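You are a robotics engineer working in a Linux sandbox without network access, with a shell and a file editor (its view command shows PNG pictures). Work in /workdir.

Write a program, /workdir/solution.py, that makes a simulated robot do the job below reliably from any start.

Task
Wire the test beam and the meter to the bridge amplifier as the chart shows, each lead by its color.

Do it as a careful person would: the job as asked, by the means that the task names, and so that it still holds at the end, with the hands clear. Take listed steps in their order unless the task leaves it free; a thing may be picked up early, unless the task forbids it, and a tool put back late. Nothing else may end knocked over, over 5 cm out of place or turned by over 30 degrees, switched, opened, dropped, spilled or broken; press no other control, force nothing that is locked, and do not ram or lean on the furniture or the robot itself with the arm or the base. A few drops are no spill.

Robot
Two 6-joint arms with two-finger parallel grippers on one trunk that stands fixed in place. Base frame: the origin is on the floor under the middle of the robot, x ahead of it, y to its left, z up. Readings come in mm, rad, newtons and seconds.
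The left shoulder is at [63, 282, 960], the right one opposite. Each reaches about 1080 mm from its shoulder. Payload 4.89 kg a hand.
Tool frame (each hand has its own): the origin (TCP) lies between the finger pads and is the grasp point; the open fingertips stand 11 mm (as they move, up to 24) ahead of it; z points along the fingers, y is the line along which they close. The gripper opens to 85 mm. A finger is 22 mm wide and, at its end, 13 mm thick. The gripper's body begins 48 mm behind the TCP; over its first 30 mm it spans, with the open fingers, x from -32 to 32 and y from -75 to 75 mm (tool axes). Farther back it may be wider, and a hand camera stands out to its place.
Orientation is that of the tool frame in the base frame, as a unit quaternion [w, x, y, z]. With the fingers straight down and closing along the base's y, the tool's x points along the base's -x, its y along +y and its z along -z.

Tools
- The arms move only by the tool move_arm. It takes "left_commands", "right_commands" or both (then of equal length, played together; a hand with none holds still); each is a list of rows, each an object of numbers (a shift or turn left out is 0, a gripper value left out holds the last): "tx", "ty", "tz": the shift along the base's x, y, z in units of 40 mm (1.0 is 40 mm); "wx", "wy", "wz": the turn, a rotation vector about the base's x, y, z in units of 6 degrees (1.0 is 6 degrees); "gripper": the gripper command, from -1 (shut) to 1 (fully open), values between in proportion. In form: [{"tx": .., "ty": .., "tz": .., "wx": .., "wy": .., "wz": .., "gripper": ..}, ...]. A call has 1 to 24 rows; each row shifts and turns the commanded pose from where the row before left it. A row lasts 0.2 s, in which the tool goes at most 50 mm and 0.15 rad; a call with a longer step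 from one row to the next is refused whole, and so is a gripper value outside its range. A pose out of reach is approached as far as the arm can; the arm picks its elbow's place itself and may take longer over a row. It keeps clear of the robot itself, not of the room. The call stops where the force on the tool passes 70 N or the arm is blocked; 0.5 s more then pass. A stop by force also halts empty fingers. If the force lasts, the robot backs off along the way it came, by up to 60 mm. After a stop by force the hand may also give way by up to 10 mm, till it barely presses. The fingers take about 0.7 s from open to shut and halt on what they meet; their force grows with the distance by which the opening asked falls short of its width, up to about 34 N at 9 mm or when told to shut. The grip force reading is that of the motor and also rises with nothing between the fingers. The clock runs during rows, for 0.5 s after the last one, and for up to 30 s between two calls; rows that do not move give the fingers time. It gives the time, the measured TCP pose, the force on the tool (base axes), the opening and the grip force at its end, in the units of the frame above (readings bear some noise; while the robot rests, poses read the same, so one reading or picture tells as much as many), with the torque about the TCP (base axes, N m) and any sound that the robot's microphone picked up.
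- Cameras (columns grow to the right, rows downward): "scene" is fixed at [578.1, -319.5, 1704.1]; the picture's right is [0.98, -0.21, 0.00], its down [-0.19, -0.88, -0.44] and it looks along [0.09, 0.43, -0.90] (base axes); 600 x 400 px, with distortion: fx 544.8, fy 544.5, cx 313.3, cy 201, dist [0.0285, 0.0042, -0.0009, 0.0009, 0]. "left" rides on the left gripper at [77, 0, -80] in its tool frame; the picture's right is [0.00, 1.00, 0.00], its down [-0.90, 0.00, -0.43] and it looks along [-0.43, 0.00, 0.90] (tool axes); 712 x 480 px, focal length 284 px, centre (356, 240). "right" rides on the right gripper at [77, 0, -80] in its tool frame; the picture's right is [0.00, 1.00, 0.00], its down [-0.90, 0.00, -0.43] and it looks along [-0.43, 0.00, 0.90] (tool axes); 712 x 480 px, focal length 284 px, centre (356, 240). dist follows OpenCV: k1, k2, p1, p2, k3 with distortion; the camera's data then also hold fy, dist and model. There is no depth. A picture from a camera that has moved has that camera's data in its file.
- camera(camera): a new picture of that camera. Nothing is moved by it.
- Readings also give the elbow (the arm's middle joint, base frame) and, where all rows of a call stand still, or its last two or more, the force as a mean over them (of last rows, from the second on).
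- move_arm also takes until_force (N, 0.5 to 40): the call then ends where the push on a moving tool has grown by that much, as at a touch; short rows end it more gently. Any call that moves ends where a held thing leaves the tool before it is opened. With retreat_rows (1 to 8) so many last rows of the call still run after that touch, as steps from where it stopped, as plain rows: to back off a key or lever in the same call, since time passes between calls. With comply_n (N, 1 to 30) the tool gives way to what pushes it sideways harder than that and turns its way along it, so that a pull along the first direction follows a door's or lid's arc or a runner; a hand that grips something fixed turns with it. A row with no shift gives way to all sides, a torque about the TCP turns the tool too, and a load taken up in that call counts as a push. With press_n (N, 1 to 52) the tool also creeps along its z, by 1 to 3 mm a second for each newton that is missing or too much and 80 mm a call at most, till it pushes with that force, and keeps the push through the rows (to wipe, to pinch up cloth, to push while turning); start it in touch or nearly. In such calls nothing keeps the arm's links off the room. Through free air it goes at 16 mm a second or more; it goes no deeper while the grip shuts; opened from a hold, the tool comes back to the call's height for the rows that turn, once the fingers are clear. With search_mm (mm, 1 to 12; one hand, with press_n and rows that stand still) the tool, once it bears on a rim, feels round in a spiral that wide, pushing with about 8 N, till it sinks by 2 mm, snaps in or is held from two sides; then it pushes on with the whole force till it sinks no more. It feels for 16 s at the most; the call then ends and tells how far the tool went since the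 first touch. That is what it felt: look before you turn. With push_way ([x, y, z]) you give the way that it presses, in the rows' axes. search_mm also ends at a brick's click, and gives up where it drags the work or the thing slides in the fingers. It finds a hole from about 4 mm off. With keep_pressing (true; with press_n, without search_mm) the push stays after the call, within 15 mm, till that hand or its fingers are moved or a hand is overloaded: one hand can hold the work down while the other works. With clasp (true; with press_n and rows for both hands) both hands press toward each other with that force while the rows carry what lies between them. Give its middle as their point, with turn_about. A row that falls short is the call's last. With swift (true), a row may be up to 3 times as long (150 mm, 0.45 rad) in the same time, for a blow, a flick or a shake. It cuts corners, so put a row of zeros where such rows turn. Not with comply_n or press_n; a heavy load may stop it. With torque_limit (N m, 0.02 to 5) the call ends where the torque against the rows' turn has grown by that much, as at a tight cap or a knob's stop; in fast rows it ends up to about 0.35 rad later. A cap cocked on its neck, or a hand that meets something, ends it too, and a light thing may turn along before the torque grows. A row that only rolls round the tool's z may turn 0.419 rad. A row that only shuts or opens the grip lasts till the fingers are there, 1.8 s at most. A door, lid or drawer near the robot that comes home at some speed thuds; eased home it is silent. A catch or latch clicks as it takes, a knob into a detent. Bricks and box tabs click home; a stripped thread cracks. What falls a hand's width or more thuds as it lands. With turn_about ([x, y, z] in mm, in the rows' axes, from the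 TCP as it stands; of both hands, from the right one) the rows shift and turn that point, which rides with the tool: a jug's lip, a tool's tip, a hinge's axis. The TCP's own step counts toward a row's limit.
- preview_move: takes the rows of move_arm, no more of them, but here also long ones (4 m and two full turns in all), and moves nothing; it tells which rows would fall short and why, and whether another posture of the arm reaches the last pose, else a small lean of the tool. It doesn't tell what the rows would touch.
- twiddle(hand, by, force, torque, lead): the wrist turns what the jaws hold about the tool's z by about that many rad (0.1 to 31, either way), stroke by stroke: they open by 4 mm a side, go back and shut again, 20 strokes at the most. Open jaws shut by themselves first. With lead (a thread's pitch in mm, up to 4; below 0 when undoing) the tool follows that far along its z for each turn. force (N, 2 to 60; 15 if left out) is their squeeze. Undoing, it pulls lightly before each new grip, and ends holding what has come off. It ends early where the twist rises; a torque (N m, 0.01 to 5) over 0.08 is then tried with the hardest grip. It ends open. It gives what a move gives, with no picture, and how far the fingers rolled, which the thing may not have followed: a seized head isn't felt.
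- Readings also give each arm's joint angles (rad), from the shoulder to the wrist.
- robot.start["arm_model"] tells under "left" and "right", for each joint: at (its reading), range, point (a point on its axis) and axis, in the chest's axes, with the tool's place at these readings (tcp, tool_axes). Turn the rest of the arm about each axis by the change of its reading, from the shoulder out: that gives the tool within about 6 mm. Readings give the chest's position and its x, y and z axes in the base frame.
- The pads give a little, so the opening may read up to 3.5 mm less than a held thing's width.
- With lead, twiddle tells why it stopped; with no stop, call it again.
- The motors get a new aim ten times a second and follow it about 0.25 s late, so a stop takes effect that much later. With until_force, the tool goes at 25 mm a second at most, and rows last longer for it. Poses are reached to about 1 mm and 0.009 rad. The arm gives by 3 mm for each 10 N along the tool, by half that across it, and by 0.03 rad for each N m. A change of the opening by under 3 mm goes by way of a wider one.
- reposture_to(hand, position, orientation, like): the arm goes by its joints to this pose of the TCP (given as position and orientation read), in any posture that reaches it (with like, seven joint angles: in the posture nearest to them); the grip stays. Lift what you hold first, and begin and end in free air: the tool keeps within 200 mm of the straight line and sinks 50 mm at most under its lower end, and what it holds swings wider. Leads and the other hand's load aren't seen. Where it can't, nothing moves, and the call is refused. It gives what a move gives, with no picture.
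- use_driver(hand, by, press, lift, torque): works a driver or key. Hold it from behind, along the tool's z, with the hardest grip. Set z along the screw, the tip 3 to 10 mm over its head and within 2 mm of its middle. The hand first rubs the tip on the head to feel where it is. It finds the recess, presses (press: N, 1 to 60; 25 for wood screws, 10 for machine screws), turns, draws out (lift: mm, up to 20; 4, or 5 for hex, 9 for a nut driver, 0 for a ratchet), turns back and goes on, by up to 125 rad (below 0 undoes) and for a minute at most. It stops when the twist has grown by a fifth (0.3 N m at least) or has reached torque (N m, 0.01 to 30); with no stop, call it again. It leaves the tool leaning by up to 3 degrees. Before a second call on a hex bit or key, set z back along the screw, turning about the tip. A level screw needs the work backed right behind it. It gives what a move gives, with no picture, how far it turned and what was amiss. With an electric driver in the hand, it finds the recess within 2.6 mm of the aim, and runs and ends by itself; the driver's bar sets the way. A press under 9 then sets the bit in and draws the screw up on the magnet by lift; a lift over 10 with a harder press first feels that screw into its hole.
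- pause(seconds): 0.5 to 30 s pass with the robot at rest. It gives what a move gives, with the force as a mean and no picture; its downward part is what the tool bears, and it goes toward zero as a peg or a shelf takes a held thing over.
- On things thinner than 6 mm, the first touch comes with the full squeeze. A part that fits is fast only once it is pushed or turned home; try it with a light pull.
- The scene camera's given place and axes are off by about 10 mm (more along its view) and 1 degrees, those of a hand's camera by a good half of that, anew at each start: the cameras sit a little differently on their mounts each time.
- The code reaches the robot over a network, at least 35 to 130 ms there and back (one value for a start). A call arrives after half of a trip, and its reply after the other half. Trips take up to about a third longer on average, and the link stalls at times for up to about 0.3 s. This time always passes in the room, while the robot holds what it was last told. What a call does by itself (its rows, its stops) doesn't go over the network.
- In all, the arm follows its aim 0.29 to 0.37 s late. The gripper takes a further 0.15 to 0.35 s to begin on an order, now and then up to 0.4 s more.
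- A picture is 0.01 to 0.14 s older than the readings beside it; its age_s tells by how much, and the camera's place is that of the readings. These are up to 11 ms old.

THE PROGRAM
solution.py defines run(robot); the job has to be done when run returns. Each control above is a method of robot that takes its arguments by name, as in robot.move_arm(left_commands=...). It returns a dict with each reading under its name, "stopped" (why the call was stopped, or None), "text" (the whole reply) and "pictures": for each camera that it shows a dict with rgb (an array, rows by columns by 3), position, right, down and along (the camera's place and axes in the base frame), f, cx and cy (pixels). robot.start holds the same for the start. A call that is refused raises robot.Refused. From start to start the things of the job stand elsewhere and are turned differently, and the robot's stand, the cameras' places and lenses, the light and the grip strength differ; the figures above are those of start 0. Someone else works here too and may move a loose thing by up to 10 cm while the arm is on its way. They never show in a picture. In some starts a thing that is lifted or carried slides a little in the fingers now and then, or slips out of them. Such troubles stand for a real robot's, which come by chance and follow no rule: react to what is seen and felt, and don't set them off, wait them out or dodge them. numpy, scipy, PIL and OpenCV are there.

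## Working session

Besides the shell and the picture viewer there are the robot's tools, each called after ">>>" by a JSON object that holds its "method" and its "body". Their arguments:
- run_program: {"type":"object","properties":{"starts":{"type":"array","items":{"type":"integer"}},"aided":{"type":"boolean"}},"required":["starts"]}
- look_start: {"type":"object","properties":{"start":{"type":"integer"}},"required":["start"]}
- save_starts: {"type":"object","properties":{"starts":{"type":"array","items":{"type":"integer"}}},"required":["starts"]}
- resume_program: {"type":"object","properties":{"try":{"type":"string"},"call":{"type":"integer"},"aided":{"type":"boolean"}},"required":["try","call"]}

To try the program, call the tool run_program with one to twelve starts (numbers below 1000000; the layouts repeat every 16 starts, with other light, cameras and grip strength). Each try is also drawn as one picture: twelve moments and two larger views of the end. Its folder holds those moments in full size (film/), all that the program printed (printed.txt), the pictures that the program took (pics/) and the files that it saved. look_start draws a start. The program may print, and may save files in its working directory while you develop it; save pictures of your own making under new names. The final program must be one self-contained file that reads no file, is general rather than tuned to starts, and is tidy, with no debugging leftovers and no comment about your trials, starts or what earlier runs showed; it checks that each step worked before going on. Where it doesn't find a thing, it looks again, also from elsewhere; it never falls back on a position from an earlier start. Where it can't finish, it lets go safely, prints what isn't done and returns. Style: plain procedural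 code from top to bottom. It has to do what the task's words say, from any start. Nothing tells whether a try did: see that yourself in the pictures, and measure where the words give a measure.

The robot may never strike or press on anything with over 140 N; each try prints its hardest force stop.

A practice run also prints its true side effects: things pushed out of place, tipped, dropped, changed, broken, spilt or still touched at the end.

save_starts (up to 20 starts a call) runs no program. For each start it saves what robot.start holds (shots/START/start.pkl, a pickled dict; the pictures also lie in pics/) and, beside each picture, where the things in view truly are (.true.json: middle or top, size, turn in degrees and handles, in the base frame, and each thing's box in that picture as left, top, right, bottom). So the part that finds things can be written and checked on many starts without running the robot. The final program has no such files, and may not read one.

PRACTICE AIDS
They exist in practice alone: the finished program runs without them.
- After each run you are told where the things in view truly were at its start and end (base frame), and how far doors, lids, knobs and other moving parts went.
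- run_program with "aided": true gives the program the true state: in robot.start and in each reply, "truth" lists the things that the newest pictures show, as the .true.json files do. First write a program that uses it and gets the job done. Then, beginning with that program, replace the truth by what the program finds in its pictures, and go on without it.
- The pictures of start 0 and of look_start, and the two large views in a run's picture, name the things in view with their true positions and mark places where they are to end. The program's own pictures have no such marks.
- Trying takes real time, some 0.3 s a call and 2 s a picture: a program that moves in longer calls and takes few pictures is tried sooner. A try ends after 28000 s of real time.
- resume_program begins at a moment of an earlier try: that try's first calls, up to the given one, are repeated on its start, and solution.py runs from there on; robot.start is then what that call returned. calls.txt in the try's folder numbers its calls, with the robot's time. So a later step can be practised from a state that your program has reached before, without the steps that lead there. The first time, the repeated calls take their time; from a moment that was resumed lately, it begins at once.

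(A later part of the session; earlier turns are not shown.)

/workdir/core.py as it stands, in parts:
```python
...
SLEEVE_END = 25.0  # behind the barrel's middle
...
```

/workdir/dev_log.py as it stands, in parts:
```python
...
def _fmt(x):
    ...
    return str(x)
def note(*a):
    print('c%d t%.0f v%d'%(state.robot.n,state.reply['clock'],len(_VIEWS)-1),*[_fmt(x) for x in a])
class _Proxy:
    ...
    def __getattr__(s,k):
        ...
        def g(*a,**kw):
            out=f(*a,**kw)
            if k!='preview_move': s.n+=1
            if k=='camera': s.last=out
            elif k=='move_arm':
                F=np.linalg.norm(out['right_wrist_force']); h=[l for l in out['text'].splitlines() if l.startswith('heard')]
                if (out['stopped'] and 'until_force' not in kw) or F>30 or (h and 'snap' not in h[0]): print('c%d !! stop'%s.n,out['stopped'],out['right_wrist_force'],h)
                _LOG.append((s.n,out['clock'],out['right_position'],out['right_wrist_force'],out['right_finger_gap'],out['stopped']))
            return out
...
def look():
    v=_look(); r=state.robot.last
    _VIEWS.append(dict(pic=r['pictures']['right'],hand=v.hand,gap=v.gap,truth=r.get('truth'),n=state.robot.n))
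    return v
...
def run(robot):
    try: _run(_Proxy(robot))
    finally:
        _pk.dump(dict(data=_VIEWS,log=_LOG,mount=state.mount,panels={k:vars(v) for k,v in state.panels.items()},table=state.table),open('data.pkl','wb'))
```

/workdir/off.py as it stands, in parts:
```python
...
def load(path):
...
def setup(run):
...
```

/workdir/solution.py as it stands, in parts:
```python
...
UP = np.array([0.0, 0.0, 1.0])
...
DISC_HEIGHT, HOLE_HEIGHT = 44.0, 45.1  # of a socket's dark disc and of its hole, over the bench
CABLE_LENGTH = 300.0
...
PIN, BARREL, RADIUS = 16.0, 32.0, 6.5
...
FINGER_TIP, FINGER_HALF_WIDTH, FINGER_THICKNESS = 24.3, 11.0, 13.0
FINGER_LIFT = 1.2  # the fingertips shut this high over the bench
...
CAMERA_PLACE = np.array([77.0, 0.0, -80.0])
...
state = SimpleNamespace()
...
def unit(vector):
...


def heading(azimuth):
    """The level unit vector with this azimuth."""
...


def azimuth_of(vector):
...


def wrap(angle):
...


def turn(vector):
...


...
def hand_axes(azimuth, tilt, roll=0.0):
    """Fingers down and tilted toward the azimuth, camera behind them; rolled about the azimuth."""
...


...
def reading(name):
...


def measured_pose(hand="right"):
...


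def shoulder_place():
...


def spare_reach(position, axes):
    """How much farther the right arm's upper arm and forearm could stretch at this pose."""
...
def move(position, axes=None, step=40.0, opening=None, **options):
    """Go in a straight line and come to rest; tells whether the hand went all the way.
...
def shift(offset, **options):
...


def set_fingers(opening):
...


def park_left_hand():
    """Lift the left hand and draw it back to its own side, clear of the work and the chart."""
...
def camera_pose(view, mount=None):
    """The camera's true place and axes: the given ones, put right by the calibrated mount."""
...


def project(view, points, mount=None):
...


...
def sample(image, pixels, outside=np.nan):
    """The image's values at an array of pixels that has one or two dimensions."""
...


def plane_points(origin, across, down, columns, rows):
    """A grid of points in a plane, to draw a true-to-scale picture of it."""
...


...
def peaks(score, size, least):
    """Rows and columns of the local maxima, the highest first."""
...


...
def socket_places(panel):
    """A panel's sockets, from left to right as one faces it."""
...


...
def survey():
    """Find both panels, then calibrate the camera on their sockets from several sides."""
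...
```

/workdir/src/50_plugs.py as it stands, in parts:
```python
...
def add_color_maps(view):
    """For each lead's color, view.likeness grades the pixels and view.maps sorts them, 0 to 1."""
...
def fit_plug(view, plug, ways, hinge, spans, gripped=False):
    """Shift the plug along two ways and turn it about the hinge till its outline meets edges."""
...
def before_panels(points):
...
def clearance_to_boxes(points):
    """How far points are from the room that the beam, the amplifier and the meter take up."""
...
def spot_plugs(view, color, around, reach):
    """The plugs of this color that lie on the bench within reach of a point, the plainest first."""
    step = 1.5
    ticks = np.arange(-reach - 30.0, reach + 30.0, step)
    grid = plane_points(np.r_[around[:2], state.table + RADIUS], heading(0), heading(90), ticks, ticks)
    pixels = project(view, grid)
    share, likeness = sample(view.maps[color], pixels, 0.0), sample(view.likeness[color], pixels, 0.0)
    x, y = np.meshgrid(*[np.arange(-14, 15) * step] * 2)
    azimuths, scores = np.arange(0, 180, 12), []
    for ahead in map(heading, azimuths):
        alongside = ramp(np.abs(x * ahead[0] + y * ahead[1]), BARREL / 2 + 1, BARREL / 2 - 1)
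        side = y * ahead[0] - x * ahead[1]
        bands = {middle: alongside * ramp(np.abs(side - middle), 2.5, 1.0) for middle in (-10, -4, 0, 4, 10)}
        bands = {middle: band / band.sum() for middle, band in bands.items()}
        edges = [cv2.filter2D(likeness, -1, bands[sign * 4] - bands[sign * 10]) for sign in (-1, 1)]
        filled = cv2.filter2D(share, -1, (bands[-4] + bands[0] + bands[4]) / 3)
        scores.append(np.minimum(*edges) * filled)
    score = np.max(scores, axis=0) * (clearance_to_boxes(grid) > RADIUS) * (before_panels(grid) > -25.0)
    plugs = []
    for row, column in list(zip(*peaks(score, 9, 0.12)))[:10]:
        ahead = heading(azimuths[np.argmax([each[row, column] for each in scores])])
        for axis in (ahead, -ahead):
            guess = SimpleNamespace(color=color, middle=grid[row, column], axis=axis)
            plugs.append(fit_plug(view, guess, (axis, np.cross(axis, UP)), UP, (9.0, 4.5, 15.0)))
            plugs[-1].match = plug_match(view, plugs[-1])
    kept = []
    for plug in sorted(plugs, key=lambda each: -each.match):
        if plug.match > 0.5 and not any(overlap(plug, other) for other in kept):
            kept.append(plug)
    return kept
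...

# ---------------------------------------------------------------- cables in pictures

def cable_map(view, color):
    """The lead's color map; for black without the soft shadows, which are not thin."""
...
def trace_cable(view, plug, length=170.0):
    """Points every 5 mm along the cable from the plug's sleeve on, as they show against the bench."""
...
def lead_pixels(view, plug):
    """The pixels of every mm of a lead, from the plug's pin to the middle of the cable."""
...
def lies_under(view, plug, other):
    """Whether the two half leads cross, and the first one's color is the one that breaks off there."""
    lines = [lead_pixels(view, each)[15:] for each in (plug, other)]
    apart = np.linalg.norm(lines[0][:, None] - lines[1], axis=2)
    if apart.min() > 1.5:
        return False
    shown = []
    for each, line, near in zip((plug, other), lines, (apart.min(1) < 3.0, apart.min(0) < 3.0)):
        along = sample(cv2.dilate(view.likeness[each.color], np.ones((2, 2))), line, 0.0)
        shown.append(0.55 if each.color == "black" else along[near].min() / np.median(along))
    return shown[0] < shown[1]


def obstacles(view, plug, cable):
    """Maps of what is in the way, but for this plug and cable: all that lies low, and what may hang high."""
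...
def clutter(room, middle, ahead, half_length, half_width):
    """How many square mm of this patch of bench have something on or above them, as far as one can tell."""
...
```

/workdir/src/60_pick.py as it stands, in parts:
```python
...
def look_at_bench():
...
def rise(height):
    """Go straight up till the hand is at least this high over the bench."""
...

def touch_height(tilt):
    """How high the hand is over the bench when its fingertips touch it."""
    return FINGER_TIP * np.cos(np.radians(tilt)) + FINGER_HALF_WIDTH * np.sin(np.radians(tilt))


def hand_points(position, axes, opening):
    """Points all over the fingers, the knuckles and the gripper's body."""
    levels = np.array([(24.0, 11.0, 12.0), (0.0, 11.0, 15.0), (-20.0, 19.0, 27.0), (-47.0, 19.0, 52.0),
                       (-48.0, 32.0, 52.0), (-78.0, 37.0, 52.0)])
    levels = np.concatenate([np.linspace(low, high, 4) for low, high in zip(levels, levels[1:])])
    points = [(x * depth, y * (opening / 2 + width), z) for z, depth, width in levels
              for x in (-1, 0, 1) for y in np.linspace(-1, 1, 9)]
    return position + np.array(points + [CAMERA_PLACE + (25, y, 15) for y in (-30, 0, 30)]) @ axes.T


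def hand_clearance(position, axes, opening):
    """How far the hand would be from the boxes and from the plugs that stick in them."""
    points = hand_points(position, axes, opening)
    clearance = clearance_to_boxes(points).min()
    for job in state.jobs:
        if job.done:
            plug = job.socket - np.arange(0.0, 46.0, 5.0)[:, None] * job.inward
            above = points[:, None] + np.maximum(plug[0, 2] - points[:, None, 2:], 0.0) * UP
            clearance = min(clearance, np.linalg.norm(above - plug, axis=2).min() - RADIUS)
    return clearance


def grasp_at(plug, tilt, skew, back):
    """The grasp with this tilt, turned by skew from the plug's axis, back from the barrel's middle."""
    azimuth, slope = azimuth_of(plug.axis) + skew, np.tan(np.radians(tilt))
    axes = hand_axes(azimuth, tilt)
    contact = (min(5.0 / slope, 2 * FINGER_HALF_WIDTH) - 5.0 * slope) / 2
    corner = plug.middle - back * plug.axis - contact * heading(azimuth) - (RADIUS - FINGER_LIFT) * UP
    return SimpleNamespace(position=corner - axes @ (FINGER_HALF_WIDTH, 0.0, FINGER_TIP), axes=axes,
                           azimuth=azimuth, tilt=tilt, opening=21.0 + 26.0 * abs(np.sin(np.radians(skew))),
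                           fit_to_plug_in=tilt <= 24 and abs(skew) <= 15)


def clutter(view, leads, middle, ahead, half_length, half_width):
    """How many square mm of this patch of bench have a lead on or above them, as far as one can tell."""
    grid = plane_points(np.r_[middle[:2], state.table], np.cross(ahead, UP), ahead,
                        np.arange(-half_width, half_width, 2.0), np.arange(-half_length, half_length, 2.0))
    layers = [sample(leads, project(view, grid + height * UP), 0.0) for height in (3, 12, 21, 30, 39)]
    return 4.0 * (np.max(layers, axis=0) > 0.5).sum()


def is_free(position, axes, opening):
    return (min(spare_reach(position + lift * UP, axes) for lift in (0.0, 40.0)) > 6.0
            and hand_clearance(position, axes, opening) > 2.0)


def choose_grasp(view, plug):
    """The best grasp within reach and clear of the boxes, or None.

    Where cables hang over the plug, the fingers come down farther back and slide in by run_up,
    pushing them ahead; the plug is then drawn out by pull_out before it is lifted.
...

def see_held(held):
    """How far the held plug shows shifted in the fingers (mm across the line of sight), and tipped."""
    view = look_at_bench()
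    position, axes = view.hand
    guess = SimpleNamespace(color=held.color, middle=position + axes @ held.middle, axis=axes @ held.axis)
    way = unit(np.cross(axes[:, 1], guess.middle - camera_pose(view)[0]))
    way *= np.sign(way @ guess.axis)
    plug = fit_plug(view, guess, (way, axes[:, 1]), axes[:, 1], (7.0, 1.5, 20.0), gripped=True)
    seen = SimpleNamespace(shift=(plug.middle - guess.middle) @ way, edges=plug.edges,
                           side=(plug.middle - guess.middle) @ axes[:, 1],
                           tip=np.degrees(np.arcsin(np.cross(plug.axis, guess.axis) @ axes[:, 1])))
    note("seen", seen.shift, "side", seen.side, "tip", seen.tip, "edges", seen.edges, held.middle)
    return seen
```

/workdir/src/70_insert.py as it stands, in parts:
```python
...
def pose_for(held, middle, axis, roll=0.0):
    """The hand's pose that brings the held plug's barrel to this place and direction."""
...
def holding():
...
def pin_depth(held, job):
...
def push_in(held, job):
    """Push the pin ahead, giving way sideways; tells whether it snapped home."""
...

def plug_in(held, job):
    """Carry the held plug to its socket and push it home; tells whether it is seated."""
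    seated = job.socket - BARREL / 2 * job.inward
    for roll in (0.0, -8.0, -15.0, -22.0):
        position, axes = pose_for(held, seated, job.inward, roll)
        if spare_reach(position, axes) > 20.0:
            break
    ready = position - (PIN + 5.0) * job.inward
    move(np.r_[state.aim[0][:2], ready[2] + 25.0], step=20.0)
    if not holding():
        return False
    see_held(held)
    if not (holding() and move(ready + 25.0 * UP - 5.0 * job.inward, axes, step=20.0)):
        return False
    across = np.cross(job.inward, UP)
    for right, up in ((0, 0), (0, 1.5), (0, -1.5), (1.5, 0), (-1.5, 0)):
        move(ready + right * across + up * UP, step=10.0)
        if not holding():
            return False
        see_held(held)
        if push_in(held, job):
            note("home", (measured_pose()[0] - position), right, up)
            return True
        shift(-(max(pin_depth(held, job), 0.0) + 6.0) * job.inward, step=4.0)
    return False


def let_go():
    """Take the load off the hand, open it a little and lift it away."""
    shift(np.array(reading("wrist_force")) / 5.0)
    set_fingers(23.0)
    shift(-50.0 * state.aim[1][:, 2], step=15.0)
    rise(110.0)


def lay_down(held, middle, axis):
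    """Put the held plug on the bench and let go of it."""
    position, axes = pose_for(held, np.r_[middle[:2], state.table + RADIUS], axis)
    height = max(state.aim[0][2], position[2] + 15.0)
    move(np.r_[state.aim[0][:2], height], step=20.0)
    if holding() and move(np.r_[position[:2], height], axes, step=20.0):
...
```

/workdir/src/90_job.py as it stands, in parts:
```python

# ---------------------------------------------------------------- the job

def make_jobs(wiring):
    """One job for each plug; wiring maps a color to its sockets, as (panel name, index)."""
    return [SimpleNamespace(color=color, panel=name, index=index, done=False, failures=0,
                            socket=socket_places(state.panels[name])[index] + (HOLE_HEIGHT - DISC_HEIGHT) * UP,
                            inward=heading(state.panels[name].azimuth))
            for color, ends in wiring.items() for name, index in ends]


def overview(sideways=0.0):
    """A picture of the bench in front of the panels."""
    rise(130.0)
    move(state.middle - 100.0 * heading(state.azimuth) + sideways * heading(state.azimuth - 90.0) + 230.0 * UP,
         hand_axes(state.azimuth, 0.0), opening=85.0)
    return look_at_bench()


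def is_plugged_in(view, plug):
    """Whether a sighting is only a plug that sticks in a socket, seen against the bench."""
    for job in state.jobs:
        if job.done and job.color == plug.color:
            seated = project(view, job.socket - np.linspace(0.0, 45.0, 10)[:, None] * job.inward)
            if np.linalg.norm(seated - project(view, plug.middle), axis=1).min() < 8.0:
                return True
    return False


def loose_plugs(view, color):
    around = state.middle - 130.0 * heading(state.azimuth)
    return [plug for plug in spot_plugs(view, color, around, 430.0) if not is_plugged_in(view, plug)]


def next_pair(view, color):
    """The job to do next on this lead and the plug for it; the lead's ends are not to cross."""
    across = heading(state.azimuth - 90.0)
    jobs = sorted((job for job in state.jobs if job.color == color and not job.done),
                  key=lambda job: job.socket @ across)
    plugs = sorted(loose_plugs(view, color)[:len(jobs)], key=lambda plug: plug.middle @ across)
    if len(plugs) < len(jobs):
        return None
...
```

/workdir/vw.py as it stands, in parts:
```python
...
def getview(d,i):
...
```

View /workdir/v/m.png

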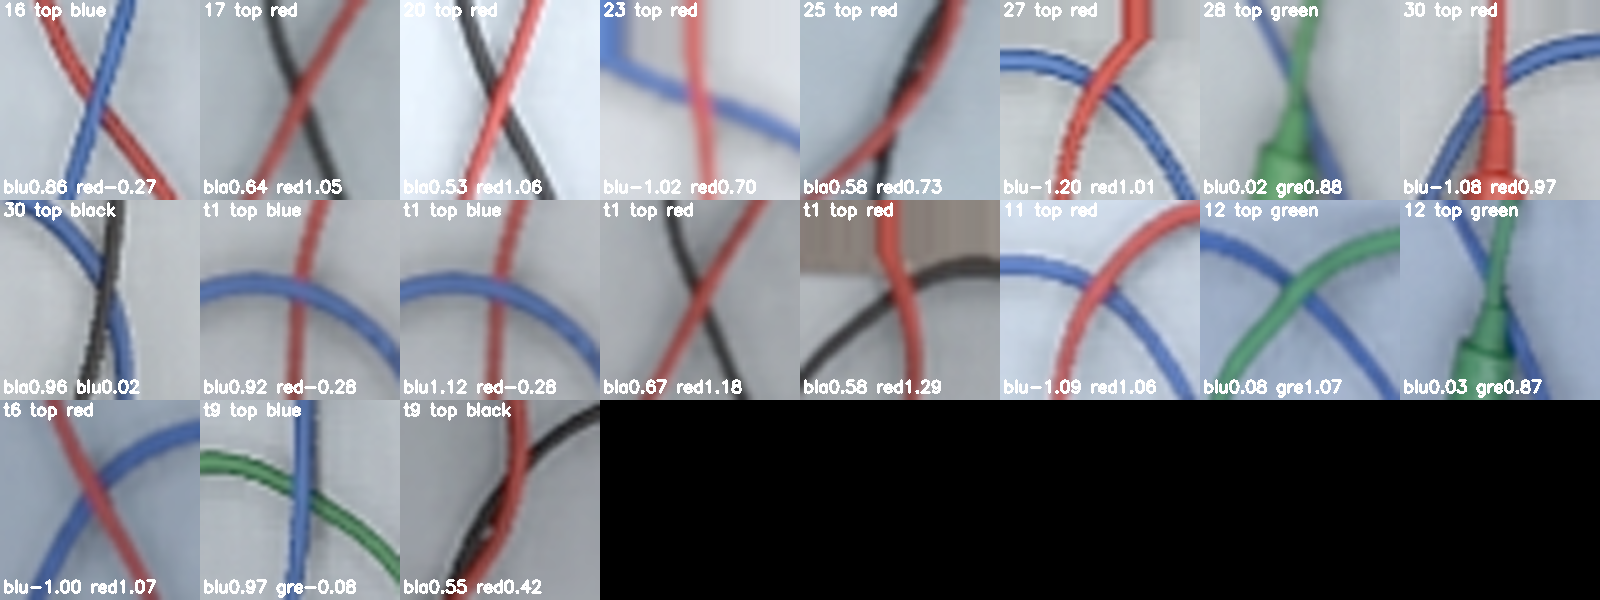

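```bash
cd /workdir && python3 - <<'E'
p='src/50_plugs.py'; s=open(p).read()
s=s.replace('shown.append(0.55 if','shown.append(0.25 if')
s=s.replace('''    ticks = np.arange(-reach - 30.0, reach + 30.0, step)
    grid = plane_points(np.r_[around[:2], state.table + RADIUS], heading(0), heading(90), ticks, ticks)
''','''    ticks = np.arange(-reach - 30.0, reach + 30.0, step)
    grid = plane_points(np.r_[around[:2], state.table + RADIUS], heading(state.azimuth - 90.0), heading(state.azimuth),
                        ticks, ticks[(ticks > -300.0) & (ticks < max(before_panels(around), 0.0) + 55.0)])
''')
s=s.replace('''        ahead = heading(azimuths[np.argmax([each[row, column] for each in scores])])
''','''        ahead = heading(state.azimuth - 90.0 + azimuths[np.argmax([each[row, column] for each in scores])])
''')
s=s.replace('''    for row, column in list(zip(*peaks(score, 9, 0.12)))[:10]:''','''    for row, column in list(zip(*peaks(score, 9, 0.12)))[:8]:''')
open(p,'w').write(s)

p='src/60_pick.py'; s=open(p).read()
a=s.index('def hand_clearance('); b=s.index('def see_held(')
s=s[:a]+'''def hand_clearance(position, axes, opening):
    """How far the hand would be from the boxes and from the plugs that stick in them."""
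    points = hand_points(position, axes, opening)
    clearance = clearance_to_boxes(points).min()
    for job in state.jobs:
        if job.done:
            plug = job.socket - np.arange(0.0, 61.0, 5.0)[:, None] * job.inward
            above = points[:, None] + np.maximum(plug[0, 2] - points[:, None, 2:], 0.0) * UP
            clearance = min(clearance, np.linalg.norm(above - plug, axis=2).min() - RADIUS)
    return clearance


def is_possible(grasp):
    """Whether the arm reaches the grasp, with the hand clear of the boxes."""
    return (abs(wrap(grasp.azimuth - state.azimuth + 32.0)) < 135.0
            and min(spare_reach(grasp.position + lift * UP, grasp.axes) for lift in (0.0, 40.0)) > 6.0
            and hand_clearance(grasp.position, grasp.axes, grasp.opening) > 2.0)


def grasp_at(middle, axis, tilt, skew, opening):
    """The grasp on a thing that lies on the bench, with this tilt and turned by skew from its axis."""
    azimuth, slope = azimuth_of(axis) + skew, np.tan(np.radians(tilt))
    axes = hand_axes(azimuth, tilt)
    contact = (min(5.0 / slope, 2 * FINGER_HALF_WIDTH) - 5.0 * slope) / 2
    corner = np.r_[middle[:2], state.table + FINGER_LIFT] - contact * heading(azimuth)
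    return SimpleNamespace(position=corner - axes @ (FINGER_HALF_WIDTH, 0.0, FINGER_TIP), axes=axes,
                           azimuth=azimuth, tilt=tilt, opening=opening + 26.0 * abs(np.sin(np.radians(skew))),
                           fit_to_plug_in=tilt <= 24 and abs(skew) <= 15)


def under_fingers(room, grasp):
    """The clutter where the fingers would come down."""
    fingers = grasp.position + (FINGER_TIP - 4.0) * grasp.axes[:, 2]
    return clutter(room, fingers, heading(grasp.azimuth), 13.0 + grasp.tilt / 4, grasp.opening / 2 + FINGER_THICKNESS)


def barrel_grasp(middle, axis):
    """The handiest possible grasp on a plug that lies there, or None."""
    grasps = (grasp_at(middle - 3.0 * axis, axis, tilt, skew, 21.0) for tilt, skew in (
        (15, 0), (24, 0), (15, -15), (15, 15), (24, -15), (24, 15), (15, -30), (15, 30), (24, -30), (24, 30),
        (32, -30), (32, 30), (15, 180), (30, 180), (32, -45), (32, 45), (32, -60), (32, 60)))
    return next(filter(is_possible, grasps), None)


def cable_grasp(view, plug, others_on_top):
    """The best place to pinch the plug's cable, and how far behind the sleeve it is; or None."""
    cable = trace_cable(view, plug, 150.0)
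    room = obstacles(view, plug, cable)
    crossings = np.flatnonzero(sample(room.high, project(view, cable), 0.0) > 0.5)
    first_free = crossings[-1] + 3 if others_on_top and len(crossings) else 0
    best, least = None, 150.0
    for index in range(2, len(cable) - 2):
        axis = unit((cable[index - 2] - cable[index + 2]) * (1, 1, 0))
        grasps = (grasp_at(cable[index], axis, tilt, skew, 14.0) for tilt, skew in (
            (2, 0), (2, 180), (15, 0), (15, 180), (24, -30), (24, 30)))
        grasp = next(filter(is_possible, grasps), None)
        if grasp:
            cost = under_fingers(room, grasp) + index + grasp.tilt + 80.0 * (index < first_free)
            if cost < least:
                best, least = grasp, cost
                grasp.spot, grasp.way, grasp.trail = cable[index], axis, 5.0 * index
    note("pinch", least, best and (best.spot, best.azimuth, best.tilt, best.trail), first_free, len(cable))
    return best


def open_place(view, plug, trail):
    """A clear place for the plug to lie, beyond the finished leads and within its own lead's length."""
    ahead, across = heading(state.azimuth), heading(state.azimuth - 90.0)
    room = obstacles(view, plug, trace_cable(view, plug))
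    ties = [job.socket - (BARREL / 2 + SLEEVE_END) * job.inward for job in state.jobs
            if job.done and job.color == plug.color]
    places = []
    for distance in np.arange(100.0, 191.0, 15.0):
        for sideways in np.arange(-120.0, 121.0, 12.0):
            place = plug.middle + (before_panels(plug.middle) - distance) * ahead + sideways * across
            held_at = place - (SLEEVE_END + trail) * ahead
            if (np.linalg.norm(place - plug.middle) > 25.0
                    and all(np.linalg.norm(held_at - tie) < CABLE_LENGTH - trail - 35.0 for tie in ties)):
                cost = clutter(room, place, ahead, 30.0, 28.0) + 0.8 * abs(sideways) - 1.5 * distance
                places.append((cost, place))
    for _, place in sorted(places, key=lambda each: each[0]):
        if is_possible(grasp_at(place, ahead, 15, 0, 21.0)):
            return place
    return None


def look_down_on(place):
    """A picture from above this place, or from as near to it as is safe and within reach."""
    ahead, axes = heading(state.azimuth), hand_axes(state.azimuth, 0.0)
    position = np.r_[place[:2], state.table + 225.0] - axes @ CAMERA_PLACE
    position = position + min(before_panels(position) + 20.0, 0.0) * ahead
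    while spare_reach(position, axes) < 10.0:
        position = position - 10.0 * unit(position - shoulder_place()) * (1, 1, 0)
    rise(140.0)
    move(position, axes, opening=85.0)
    return look_at_bench()


def find_again(plug, back):
    """Look at the plug from this far behind it, and follow it if it lies elsewhere; gives a view and the plug."""
    for _ in range(3):
        view = look_down_on(plug.middle - back * heading(state.azimuth))
        near = loose_plugs(view, plug.color, plug.middle, 30.0)
        if not near:
            break
        last, plug = plug, min(near, key=lambda each: np.linalg.norm(each.middle - plug.middle))
        if np.linalg.norm(plug.middle - last.middle) < 12.0:
            return view, plug
    state.blanks.append(plug.middle)
    return view, None


def touch_down(lowest):
    """Sink till the hand bears on something; gives its height there, or None."""
    move(np.r_[state.aim[0][:2], lowest], step=2.0, until_force=3.0)
    for _ in range(4):
        if reading("wrist_force")[2] > 2.0:
            return reading("position")[2]
        shift(-1.2 * UP)
    return None


def grip(grasp, thinnest, thickest):
    """Feel for the bench and shut the fingers just over it; tells whether they hold a thing of that width."""
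    move(np.r_[grasp.position[:2], state.aim[0][2]], grasp.axes, opening=grasp.opening)
    if move(grasp.position + 25.0 * UP, step=20.0) and move(grasp.position + 5.0 * UP, step=4.0, until_force=4.0):
        touch = touch_down(grasp.position[2] - FINGER_LIFT - 1.5)
        note("touch", touch and touch + FINGER_LIFT - grasp.position[2])
        if touch is not None and touch + FINGER_LIFT < grasp.position[2] + 5.0:
            move(np.r_[grasp.position[:2], touch + FINGER_LIFT])
            if thinnest < set_fingers(0.0) < thickest:
                return True
            note("gap", reading("finger_gap"))
    release(grasp.opening)
    return False


def release(opening):
    """Open the fingers a little and lift them away."""
    set_fingers(opening)
    shift(30.0 * UP, step=10.0)
    rise(110.0)


def pick_up(plug, grasp):
    """Grip the plug by its barrel; gives its place in the tool frame, or None."""
    if not grip(grasp, 2 * RADIUS - 1.5, 2 * RADIUS + 1.5):
        return None
    position, axes = measured_pose()
    ahead = heading(grasp.azimuth) * np.sign(heading(grasp.azimuth) @ plug.axis)
    return SimpleNamespace(color=plug.color, middle=(plug.middle - position) @ axes * (1, 0, 1),
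                           axis=ahead @ axes * (1, 0, 1))


def draw_out(overview, plug):
    """Pinch the plug's cable where it lies free and draw the plug into the open; tells whether it could."""
    view, plug = find_again(plug, max(85.0, 150.0 - before_panels(plug.middle)))
    grasp = plug and cable_grasp(view, plug, not any(job.done and job.color == plug.color for job in state.jobs))
    place = open_place(overview, plug, grasp.trail) if grasp else None
    note("tug to", place)
    if place is None or not grip(grasp, 0.8, 7.2):
        return False
    note("pinched", reading("finger_gap"))
    swing = turn(np.radians(np.clip(wrap(state.azimuth - azimuth_of(grasp.way)), -60.0, 60.0)) * UP)
    goal = place - (SLEEVE_END + grasp.trail) * heading(state.azimuth) + swing @ (grasp.position - grasp.spot)
    shift(15.0 * UP, step=5.0, until_force=4.0)
    done = move(np.r_[goal[:2], state.aim[0][2]], swing @ grasp.axes, step=5.0, until_force=4.0)
    note("tugged", done, goal[:2] - state.aim[0][:2], reading("finger_gap"), state.reply["stopped"])
    shift(-9.0 * UP, step=4.0, until_force=3.0)
    release(18.0)
    return True


'''+s[b:]
open(p,'w').write(s)

p='src/70_insert.py'; s=open(p).read()
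a=s.index('def plug_in(')
s=s[:a]+'''def plug_in(held, job):
    """Carry the held plug to its socket and push it home; tells whether it is seated."""
    seated = job.socket - BARREL / 2 * job.inward
    for roll in (0.0, -8.0, -15.0, -22.0):
        position, axes = pose_for(held, seated, job.inward, roll)
        if spare_reach(position, axes) > 20.0:
            break
    ready = position - (PIN + 5.0) * job.inward
    if not move(ready + 25.0 * UP - 5.0 * job.inward, axes, step=20.0):
        return False
    across = np.cross(job.inward, UP)
    for right, up in ((0, 0), (0, 1.5), (0, -1.5), (1.5, 0), (-1.5, 0)):
        move(ready + right * across + up * UP, step=10.0)
        if not holding():
            return False
        if push_in(held, job):
            note("home", (measured_pose()[0] - position), right, up)
            return True
        shift(-(max(pin_depth(held, job), 0.0) + 6.0) * job.inward, step=4.0)
    return False


def let_go():
    """Take the load off the hand, open it a little and lift it away."""
    shift(np.array(reading("wrist_force")) / 5.0)
    set_fingers(23.0)
    shift(-50.0 * state.aim[1][:, 2], step=15.0)
    rise(110.0)


def lay_down(held, place):
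    """Put the held plug on the bench, with its pin toward the panels, and let go of it."""
    position, axes = pose_for(held, np.r_[place[:2], state.table + RADIUS], heading(state.azimuth))
    rise(HOLE_HEIGHT + 45.0)
    if holding() and move(np.r_[position[:2], state.aim[0][2]], axes, step=20.0):
        move(position + 18.0 * UP, step=20.0)
        move(position - 3.0 * UP, step=2.0, until_force=3.0)
        shift(1.5 * UP)
    release(23.0)
'''
open(p,'w').write(s)

open('src/90_job.py','w').write('''

# ---------------------------------------------------------------- the job

def make_jobs(wiring):
    """One job for each plug; wiring maps a color to its sockets, as (panel name, index)."""
    return [SimpleNamespace(color=color, panel=name, index=index, done=False,
                            socket=socket_places(state.panels[name])[index] + (HOLE_HEIGHT - DISC_HEIGHT) * UP,
                            inward=heading(state.panels[name].azimuth))
            for color, ends in wiring.items() for name, index in ends]


def open_jobs(color):
    return [job for job in state.jobs if job.color == color and not job.done]


def overview(sideways=0.0, back=175.0, height=230.0):
    """A picture of the bench in front of the panels."""
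    rise(130.0)
    move(state.middle - back * heading(state.azimuth) + sideways * heading(state.azimuth - 90.0) + height * UP,
         hand_axes(state.azimuth, 0.0), opening=85.0)
    return look_at_bench()


def find_plugs(view, color):
    """This lead's loose plugs, as far as they show; places where none was found before count less."""
    plugs = loose_plugs(view, color, state.middle - 130.0 * heading(state.azimuth), 430.0)
    for plug in plugs:
        plug.match -= 0.2 * sum(np.linalg.norm(plug.middle - blank) < 12.0 for blank in state.blanks)
    return sorted((plug for plug in plugs if plug.match > 0.4), key=lambda plug: -plug.match)[:len(open_jobs(color))]


def search_plugs(color):
    """Look from one place after another till all loose plugs of the lead show; gives a view and the plugs."""
    best = None, []
    for place in ((0.0, 175.0, 230.0), (-150.0, 130.0, 170.0), (150.0, 130.0, 170.0), (0.0, 230.0, 130.0),
                  (-220.0, 220.0, 200.0), (220.0, 220.0, 200.0), (0.0, 40.0, 200.0), (0.0, 300.0, 260.0)):
        view = overview(*place)
        best = max(best, (view, find_plugs(view, color)), key=lambda each: len(each[1]))
        if len(best[1]) == len(open_jobs(color)):
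            break
    return best


def next_lead(colors):
    """The lead to wire next: one that lies on top, and whose loop will cover the fewest loose plugs."""
    if len(colors) == 1:
        return colors[0]
    view, across = overview(), heading(state.azimuth - 90.0)
    plugs = [plug for color in colors for plug in find_plugs(view, color)]
    costs = []
    for color in colors:
        others = [plug for plug in plugs if plug.color != color]
        above = {other.color for other in others for plug in plugs
                 if plug.color == color and lies_under(view, plug, other)}
        ends = [job.socket @ across for job in state.jobs if job.color == color]
        covered = [other for other in others if before_panels(other.middle) < 165.0
                   and min(ends) - 30.0 < other.middle @ across < max(ends) + 30.0]
        costs.append(10.0 * len(above) + len(covered) + 4.5 * (len(ends) == 1))
    note("leads", colors, costs)
    return colors[np.argmin(costs)]


def is_buried(view, plug):
    """Whether a finished lead hangs over the plug or its cable, or keeps the hand from it."""
    room = obstacles(view, plug, trace_cable(view, plug, 10.0))
    return (sample(room.high, lead_pixels(view, plug)[:150], 0.0).max() > 0.7
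            or barrel_grasp(plug.middle, plug.axis) is None)


def next_pair(jobs, plugs):
    """The job to do next on a lead and the plug for it: the ends don't cross, and the longer way comes first."""
    if len(plugs) == 1:
        return min(jobs, key=lambda job: np.linalg.norm(job.socket - plugs[0].middle)), plugs[0]
    to_right = np.cross(plugs[0].axis + plugs[1].axis + 0.5 * heading(state.azimuth), UP)
    plugs = sorted(plugs, key=lambda plug: plug.middle @ to_right)
    jobs = sorted(jobs, key=lambda job: job.socket @ heading(state.azimuth - 90.0))
    return max(zip(jobs, plugs, plugs[::-1]), key=lambda pair: np.linalg.norm(pair[0].socket - pair[2].middle))[:2]


def do_job(job, wide_view, plug, fussy):
    """Try to bring the plug to the job's socket; tells how far that went."""
    view, plug = find_again(plug, 15.0)
    if plug is None:
        return "not found"
    grasp = barrel_grasp(plug.middle, plug.axis)
    room = obstacles(view, plug, trace_cable(view, plug, 50.0))
    mess = grasp and under_fingers(room, grasp) + clutter(room, plug.middle + 24.0 * plug.axis, plug.axis, 9.0, 7.0)
    note("grasp", plug.middle, azimuth_of(plug.axis), plug.match, grasp and (grasp.tilt, grasp.azimuth), "mess", mess)
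    if grasp is None or (fussy and mess > 30.0):
        return "hemmed in"
    held = pick_up(plug, grasp)
    if held is None:
        state.blanks.append(plug.middle)
        return "hemmed in"
    rise(HOLE_HEIGHT + 45.0)
    if holding() and grasp.fit_to_plug_in and sits_well(held) and plug_in(held, job):
        let_go()
        return "seated"
    place = open_place(wide_view, plug, 30.0)
    lay_down(held, plug.middle if place is None else place)
    return "put down"


def wire_lead(color):
    """Plug in both ends of a lead, drawing them out from under the others where need be."""
    tugs = 0
    for _ in range(10):
        jobs = open_jobs(color)
        view, plugs = search_plugs(color) if jobs else (None, [])
        if not plugs:
            return
        buried = [plug for plug in plugs if len(jobs) == 2 and tugs < 3 and is_buried(view, plug)]
        note("lead", color, [(plug.middle[:2], azimuth_of(plug.axis), plug.match) for plug in plugs], len(buried))
        if buried:
            tugs += 1
            if draw_out(view, buried[0]):
                continue
        job, plug = next_pair(jobs, plugs)
        outcome = do_job(job, view, plug, fussy=True)
        if outcome == "hemmed in":
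            tugs += 1
            if tugs > 4 or not draw_out(view, plug):
                outcome = do_job(job, view, plug, fussy=False)
        note("outcome", color, job.panel, outcome)
        job.done = outcome == "seated"


def run(robot):
    state.robot, state.reply = robot, robot.start
    state.aim, state.aim_count = measured_pose(), 4
    park_left_hand()
    if not survey():
        print("Not done: the sockets were not found.")
        return
    state.middle = np.mean([panel.middle for panel in state.panels.values()], axis=0)
    state.azimuth = np.mean([panel.azimuth for panel in state.panels.values()])
    wiring = {"red": [("beam", 1), ("amplifier", 0)], "blue": [("beam", 2), ("amplifier", 3)],
              "green": [("beam", 3), ("amplifier", 2)], "black": [("beam", 0), ("amplifier", 1)],
              "yellow": [("amplifier", 4)]}
    state.jobs, state.blanks = make_jobs(wiring), []
    for _ in range(1):
        waiting = [color for color in wiring if open_jobs(color)]
        while waiting:
            color = next_lead(waiting)
            waiting.remove(color)
            wire_lead(color)
    for panel in state.panels.values():
        look_down_on(panel.middle - 70.0 * heading(state.azimuth))
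    overview()
    print("Not done:", [(job.color, job.panel) for job in state.jobs if not job.done])
''')

p='src/50_plugs.py'; s=open(p).read()
s=s.replace('''

# ---------------------------------------------------------------- cables in pictures''','''

def loose_plugs(view, color, around, reach):
    """The plugs of this color near a point, without those that stick in sockets and show against the bench."""
    seated = [project(view, job.socket - np.linspace(0.0, 45.0, 10)[:, None] * job.inward)
              for job in state.jobs if job.done and job.color == color]
    return [plug for plug in spot_plugs(view, color, around, reach)
            if all(np.linalg.norm(pixels - project(view, plug.middle), axis=1).min() > 8.0 for pixels in seated)]


# ---------------------------------------------------------------- cables in pictures''')
open(p,'w').write(s)

p='src/60_pick.py'; s=open(p).read()
a=s.index('def see_held(')
s=s[:a]+'''def sits_well(held):
    """Whether the lifted plug shows where it is thought to be, neither slid nor tipped in the fingers."""
    view = look_at_bench()
    position, axes = view.hand
    guess = SimpleNamespace(color=held.color, middle=position + axes @ held.middle, axis=axes @ held.axis)
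    way = unit(np.cross(axes[:, 1], guess.middle - camera_pose(view)[0]))
    plug = fit_plug(view, guess, (way, axes[:, 1]), axes[:, 1], (7.0, 1.5, 20.0), gripped=True)
    tip = np.degrees(np.arcsin(np.cross(plug.axis, guess.axis) @ axes[:, 1]))
    note("seen", (plug.middle - guess.middle) @ way * np.sign(way @ guess.axis), "side", (plug.middle - guess.middle) @ axes[:, 1], "tip", tip, "edges", plug.edges)
    return True
'''
a=s.index('def touch_height('); b=s.index('def hand_points(')
s=s[:a]+s[b:]
open(p,'w').write(s)

p='dev_log.py'; s=open(p).read()
s=s.replace("""    print('c%d t%.0f v%d'%(state.robot.n,state.reply['clock'],len(_VIEWS)-1),*[_fmt(x) for x in a])""",
"""    with open('log.txt','a') as f: print('c%d t%.0f v%d'%(state.robot.n,state.reply['clock'],len(_VIEWS)-1),*[_fmt(x) for x in a],file=f)""")
s=s.replace("""print('c%d !! stop'%s.n,out['stopped'],out['right_wrist_force'],h)""","""open('log.txt','a').write('c%d !! stop %s %s %s\\n'%(s.n,out['stopped'],out['right_wrist_force'],h))""")
s=s.replace("n=state.robot.n))","n=state.robot.n,done=[j.done for j in getattr(state,'jobs',[])]))")
s=s.replace("table=state.table),","table=state.table,jobs=[vars(j) for j in getattr(state,'jobs',[])],arm=dict((k,robot.start[k]) for k in ('arm_model','chest position'))),")
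open(p,'w').write(s)
E
python3 build.py dev_log.py && python3 -m pyflakes solution.py 2>&1 | head
cat > t13.py <<'E'
# offline dry run of the planning parts on an old run
from off import *
from vw import getview
import time,core
core.note=lambda *a:print('  ',*a)
d=setup('runs/010_start11'); state.robot=SimpleNamespace(start=pickle.load(open('shots/11/start.pkl','rb')))
wiring = {"red": [("beam", 1), ("amplifier", 0)], "blue": [("beam", 2), ("amplifier", 3)],"green": [("beam", 3), ("amplifier", 2)], "black": [("beam", 0), ("amplifier", 1)],"yellow": [("amplifier", 4)]}
state.jobs=make_jobs(wiring); state.blanks=[]
core.overview=lambda: add_color_maps(getview(d,9))
t=time.time(); print(next_lead(list(wiring)),time.time()-t)
state.jobs[0].done=state.jobs[1].done=True
v=add_color_maps(getview(d,21))
for p in find_plugs(v,'blue'):
    t=time.time(); print(p.middle,is_buried(v,p)); g=cable_grasp(v,p,True); print(open_place(v,p,g.trail if g else 30),time.time()-t)
E
python3 t13.py
```

```text
python3.13: No module named pyflakes
   leads ['red', 'blue', 'green', 'black', 'yellow'] [3.0, 14.0, 5.0, 4.0, 5.5]
red 9.36476469039917
[602.93542973  36.67287317 746.37781548] True
   pinch 18.0 (array([592.33487805, -67.47942727, 741.87908498]), np.float64(91.76207713379893), 2, 80.0) 13 31
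[602.96098471 -84.56391795 746.37781548] 0.5844497680664062
[675.9941345   40.87257914 746.37781548] False
   pinch 4.0 (array([675.33924128,   5.9041584 , 743.49781548]), np.float64(87.96091928328501), 2, 10.0) 0 31
[652.02057201 -84.55357689 746.37781548] 0.5523881912231445
```

```bash
cd /workdir && python3 -c "
import cProfile,pstats
cProfile.run(open('t13.py').read(),'/tmp/p')
pstats.Stats('/tmp/p').sort_stats('tottime').print_stats(8)" | tail -16; uptime
```

```text
         1208258 function calls (1191746 primitive calls) in 15.232 seconds

   Ordered by: internal time
   List reduced from 2564 to 8 due to restriction <8>

   ncalls  tottime  percall  cumtime  percall filename:lineno(function)
      270    4.503    0.017    4.503    0.017 {filter2D}
    11374    1.632    0.000    2.232    0.000 /workdir/core.py:191(project)
   114719    1.202    0.000    1.385    0.000 /workdir/core.py:45(heading)
     3036    0.858    0.000    0.858    0.000 {method 'reduce' of 'numpy.ufunc' objects}
      136    0.736    0.005    4.262    0.031 /workdir/core.py:544(trace_cable)
    11442    0.699    0.000    0.699    0.000 {remap}
       36    0.447    0.012    2.317    0.064 /workdir/core.py:436(fit_plug)
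    11794    0.386    0.000    0.386    0.000 /workdir/core.py:58(turn)


 09:12:39 up  2:12,  0 users,  load average: 0.63, 0.52, 0.36
```

>>> {"method": "run_program", "body": {"starts": [1,3,11,14,7,10]}}

```text
start 1: the program ran to its end; ended at 586 s after 393 calls; force stops 0; side effects: none; picture: runs/011_start1/film.png
truly, at the start (base frame, mm): red lead middle [555.0, -129.0, 744.0]; red plug middle [558.0, -13.0, 746.0], turned -19.0 degrees; red plug middle [625.0, -36.0, 746.0], turned -19.0 degrees; black lead middle [477.0, -106.0, 743.0]; black plug middle [392.0, -28.0, 746.0], turned 30.0 degrees; black plug middle [453.0, 9.0, 746.0], turned 27.0 degrees; green lead middle [788.0, -92.0, 743.0]; green plug middle [735.0, 11.0, 746.0], turned 9.0 degrees; green plug middle [805.0, 23.0, 746.0], turned 9.0 degrees; blue lead middle [612.0, -83.0, 743.0]; blue plug middle [609.0, 34.0, 746.0], turned -18.0 degrees; blue plug middle [678.0, 12.0, 746.0], turned -18.0 degrees; yellow lead middle [885.0, -30.0, 743.0]; yellow plug middle [842.0, 10.0, 746.0], turned -8.0 degrees; wiring chart middle [650.0, 340.0, 873.0], turned 10.0 degrees
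truly, at the end (base frame, mm): red lead middle [544.0, -5.0, 762.0]; red plug middle [467.0, 97.0, 785.0], turned 0.0 degrees; red plug middle [636.0, 96.0, 785.0], turned 0.0 degrees; black lead middle [552.0, 6.0, 771.0]; black plug middle [431.0, 97.0, 785.0], turned 0.0 degrees; black plug middle [672.0, 97.0, 785.0], turned 0.0 degrees; green lead middle [622.0, -5.0, 763.0]; green plug middle [539.0, 97.0, 785.0], turned 0.0 degrees; green plug middle [708.0, 97.0, 785.0], turned 0.0 degrees; blue lead middle [622.0, 7.0, 763.0]; blue plug middle [503.0, 96.0, 785.0], turned 0.0 degrees; blue plug middle [744.0, 96.0, 785.0], turned 0.0 degrees; yellow lead middle [834.0, 8.0, 756.0]; yellow plug middle [780.0, 97.0, 785.0], turned 0.0 degrees; wiring chart middle [650.0, 340.0, 873.0], turned 10.0 degrees
50 sockets sighted, median miss 0.20 px
Not done: []

start 3: the program ran to its end; ended at 515 s after 348 calls; force stops 0; side effects: none; picture: runs/011_start3/film.png
truly, at the start (base frame, mm): red lead middle [466.0, -216.0, 743.0]; red plug middle [440.0, -102.0, 746.0], turned -5.0 degrees; red plug middle [511.0, -109.0, 746.0], turned -5.0 degrees; black lead middle [314.0, -247.0, 743.0]; black plug middle [305.0, -131.0, 746.0], turned -14.0 degrees; black plug middle [375.0, -148.0, 746.0], turned -14.0 degrees; green lead middle [711.0, -199.0, 743.0]; green plug middle [681.0, -87.0, 746.0], turned -3.0 degrees; green plug middle [753.0, -90.0, 746.0], turned -3.0 degrees; blue lead middle [600.0, -262.0, 742.0]; blue plug middle [580.0, -148.0, 746.0], turned -8.0 degrees; blue plug middle [651.0, -158.0, 746.0], turned -8.0 degrees; yellow lead middle [840.0, -161.0, 743.0]; yellow plug middle [821.0, -89.0, 746.0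], turned -4.0 degrees; wiring chart middle [573.0, 206.0, 873.0], turned -6.0 degrees
truly, at the end (base frame, mm): red lead middle [491.0, -151.0, 766.0]; red plug middle [417.0, -54.0, 785.0], turned 0.0 degrees; red plug middle [586.0, -53.0, 785.0], turned 0.0 degrees; black lead middle [501.0, -144.0, 767.0]; black plug middle [381.0, -53.0, 785.0], turned 0.0 degrees; black plug middle [622.0, -54.0, 785.0], turned 0.0 degrees; green lead middle [572.0, -155.0, 762.0]; green plug middle [489.0, -54.0, 785.0], turned 0.0 degrees; green plug middle [658.0, -53.0, 785.0], turned 0.0 degrees; blue lead middle [572.0, -143.0, 764.0]; blue plug middle [453.0, -54.0, 785.0], turned 0.0 degrees; blue plug middle [694.0, -54.0, 785.0], turned 0.0 degrees; yellow lead middle [782.0, -142.0, 753.0]; yellow plug middle [730.0, -54.0, 785.0], turned 0.0 degrees
50 sockets sighted, median miss 0.20 px
Not done: []

start 11: the program ran to its end; ended at 550 s after 373 calls; force stops 0; side effects: none; picture: runs/011_start11/film.png
truly, at the start (base frame, mm): red lead middle [590.0, -72.0, 743.0]; red plug middle [568.0, 43.0, 746.0], turned -3.0 degrees; red plug middle [638.0, 31.0, 746.0], turned -11.0 degrees; black lead middle [478.0, -68.0, 743.0]; black plug middle [458.0, 45.0, 746.0], turned -4.0 degrees; black plug middle [528.0, 39.0, 746.0], turned -10.0 degrees; green lead middle [736.0, -97.0, 743.0]; green plug middle [736.0, 19.0, 746.0], turned -18.0 degrees; green plug middle [804.0, -3.0, 746.0], turned -18.0 degrees; blue lead middle [640.0, -62.0, 743.0]; blue plug middle [604.0, 49.0, 746.0], turned 0.0 degrees; blue plug middle [676.0, 49.0, 746.0], turned 0.0 degrees; yellow lead middle [887.0, -28.0, 743.0]; yellow plug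 middle [842.0, 16.0, 746.0], turned -4.0 degrees; wiring chart middle [621.0, 335.0, 873.0], turned -1.0 degrees
truly, at the end (base frame, mm): red lead middle [551.0, -6.0, 761.0]; red plug middle [467.0, 95.0, 785.0], turned 0.0 degrees; red plug middle [636.0, 96.0, 785.0], turned 0.0 degrees; black lead middle [552.0, 6.0, 770.0]; black plug middle [431.0, 97.0, 785.0], turned 0.0 degrees; black plug middle [672.0, 97.0, 785.0], turned 0.0 degrees; green lead middle [623.0, -7.0, 766.0]; green plug middle [539.0, 96.0, 785.0], turned 0.0 degrees; green plug middle [708.0, 96.0, 785.0], turned 0.0 degrees; blue lead middle [623.0, 5.0, 767.0]; blue plug middle [503.0, 96.0, 785.0], turned 0.0 degrees; blue plug middle [744.0, 96.0, 785.0], turned 0.0 degrees; yellow lead middle [835.0, 7.0, 756.0]; yellow plug middle [780.0, 96.0, 785.0], turned 0.0 degrees; wiring chart middle [621.0, 335.0, 873.0], turned -1.0 degrees
50 sockets sighted, median miss 0.18 px
Not done: []

start 14: the program ran to its end; ended at 1007 s after 692 calls; force stops 0; side effects: wire black a on the floor; wire black b on the floor; picture: runs/011_start14/film.png
truly, at the start (base frame, mm): red lead middle [707.0, -234.0, 738.0]; red plug middle [677.0, -122.0, 746.0], turned -3.0 degrees; red plug middle [748.0, -126.0, 746.0], turned -3.0 degrees; black lead middle [571.0, -196.0, 742.0]; black plug middle [555.0, -81.0, 746.0], turned -9.0 degrees; black plug middle [626.0, -93.0, 747.0], turned -10.0 degrees; green lead middle [863.0, -117.0, 743.0]; green plug middle [824.0, -7.0, 746.0], turned 2.0 degrees; green plug middle [895.0, -5.0, 746.0], turned 2.0 degrees; blue lead middle [658.0, -109.0, 743.0]; blue plug middle [688.0, 4.0, 746.0], turned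 -33.0 degrees; blue plug middle [748.0, -35.0, 746.0], turned -33.0 degrees; yellow lead middle [979.0, -63.0, 743.0]; yellow plug middle [940.0, 7.0, 746.0], turned -1.0 degrees; wiring chart middle [816.0, 292.0, 873.0], turned 8.0 degrees
truly, at the end (base frame, mm): red lead middle [651.0, -56.0, 763.0]; red plug middle [567.0, 47.0, 785.0], turned 0.0 degrees; red plug middle [736.0, 46.0, 785.0], turned 0.0 degrees; black lead middle [647.0, -167.0, 2.0]; black plug middle [690.0, -270.0, 7.0], turned 173.0 degrees; black plug middle [631.0, -281.0, 7.0], turned -164.0 degrees; green lead middle [722.0, -56.0, 762.0]; green plug middle [639.0, 47.0, 785.0], turned 0.0 degrees; green plug middle [808.0, 46.0, 785.0], turned 0.0 degrees; blue lead middle [726.0, -45.0, 770.0]; blue plug middle [603.0, 46.0, 785.0], turned 0.0 degrees; blue plug middle [844.0, 46.0, 785.0], turned 0.0 degrees; yellow lead middle [935.0, -42.0, 753.0]; yellow plug middle [880.0, 47.0, 785.0], turned 0.0 degrees
51 sockets sighted, median miss 0.18 px
Not done: [('black', 'beam'), ('black', 'amplifier')]

start 7: the program ran to its end; ended at 577 s after 372 calls; force stops 0; side effects: none; picture: runs/011_start7/film.png
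truly, at the start (base frame, mm): red lead middle [596.0, -324.0, 739.0]; red plug middle [558.0, -215.0, 746.0], turned 2.0 degrees; red plug middle [629.0, -213.0, 747.0], turned 1.0 degrees; black lead middle [494.0, -309.0, 741.0]; black plug middle [438.0, -207.0, 746.0], turned 11.0 degrees; black plug middle [506.0, -193.0, 746.0], turned 11.0 degrees; green lead middle [761.0, -252.0, 743.0]; green plug middle [710.0, -148.0, 746.0], turned 8.0 degrees; green plug middle [781.0, -138.0, 746.0], turned 8.0 degrees; blue lead middle [629.0, -234.0, 743.0]; blue plug middle [597.0, -124.0, 746.0], turned -19.0 degrees; blue plug middle [665.0, -147.0, 746.0], turned -19.0 degrees; yellow lead middle [911.0, -174.0, 743.0]; yellow plug middle [879.0, -130.0, 746.0], turned 1.0 degrees; wiring chart middle [645.0, 268.0, 873.0], turned 0.0 degrees
truly, at the end (base frame, mm): red lead middle [551.0, -156.0, 762.0]; red plug middle [467.0, -54.0, 785.0], turned 0.0 degrees; red plug middle [636.0, -54.0, 785.0], turned 0.0 degrees; black lead middle [552.0, -141.0, 763.0]; black plug middle [431.0, -53.0, 785.0], turned 0.0 degrees; black plug middle [672.0, -53.0, 785.0], turned 0.0 degrees; green lead middle [621.0, -157.0, 765.0]; green plug middle [539.0, -53.0, 785.0], turned 0.0 degrees; green plug middle [708.0, -54.0, 785.0], turned 0.0 degrees; blue lead middle [625.0, -140.0, 769.0]; blue plug middle [503.0, -53.0, 785.0], turned 0.0 degrees; blue plug middle [744.0, -53.0, 785.0], turned 0.0 degrees; yellow lead middle [832.0, -142.0, 756.0]; yellow plug middle [780.0, -53.0, 785.0], turned 0.0 degrees; wiring chart middle [645.0, 268.0, 873.0], turned 0.0 degrees
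50 sockets sighted, median miss 0.23 px
Not done: []

start 10: the program ran to its end; ended at 636 s after 439 calls; force stops 0; side effects: none; picture: runs/011_start10/film.png
truly, at the start (base frame, mm): red lead middle [716.0, -263.0, 741.0]; red plug middle [655.0, -164.0, 746.0], turned 14.0 degrees; red plug middle [725.0, -147.0, 747.0], turned 14.0 degrees; black lead middle [547.0, -268.0, 740.0]; black plug middle [470.0, -181.0, 746.0], turned 23.0 degrees; black plug middle [535.0, -153.0, 746.0], turned 24.0 degrees; green lead middle [882.0, -178.0, 743.0]; green plug middle [833.0, -73.0, 746.0], turned 7.0 degrees; green plug middle [904.0, -64.0, 746.0], turned 7.0 degrees; blue lead middle [720.0, -156.0, 743.0]; blue plug middle [679.0, -47.0, 746.0], turned 2.0 degrees; blue plug middle [751.0, -44.0, 746.0], turned 2.0 degrees; yellow lead middle [996.0, -123.0, 743.0]; yellow plug middle [969.0, -71.0, 746.0], turned -6.0 degrees; wiring chart middle [752.0, 263.0, 873.0], turned -12.0 degrees
truly, at the end (base frame, mm): red lead middle [651.0, -106.0, 761.0]; red plug middle [567.0, -4.0, 785.0], turned 0.0 degrees; red plug middle [736.0, -3.0, 785.0], turned 0.0 degrees; black lead middle [652.0, -95.0, 771.0]; black plug middle [531.0, -4.0, 785.0], turned 0.0 degrees; black plug middle [772.0, -3.0, 785.0], turned 0.0 degrees; green lead middle [718.0, -106.0, 764.0]; green plug middle [639.0, -4.0, 785.0], turned 0.0 degrees; green plug middle [808.0, -3.0, 785.0], turned 0.0 degrees; blue lead middle [721.0, -92.0, 768.0]; blue plug middle [603.0, -3.0, 785.0], turned 0.0 degrees; blue plug middle [844.0, -3.0, 785.0], turned 0.0 degrees; yellow lead middle [931.0, -91.0, 755.0]; yellow plug middle [880.0, -3.0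, 785.0], turned 0.0 degrees
50 sockets sighted, median miss 0.18 px
Not done: []
```

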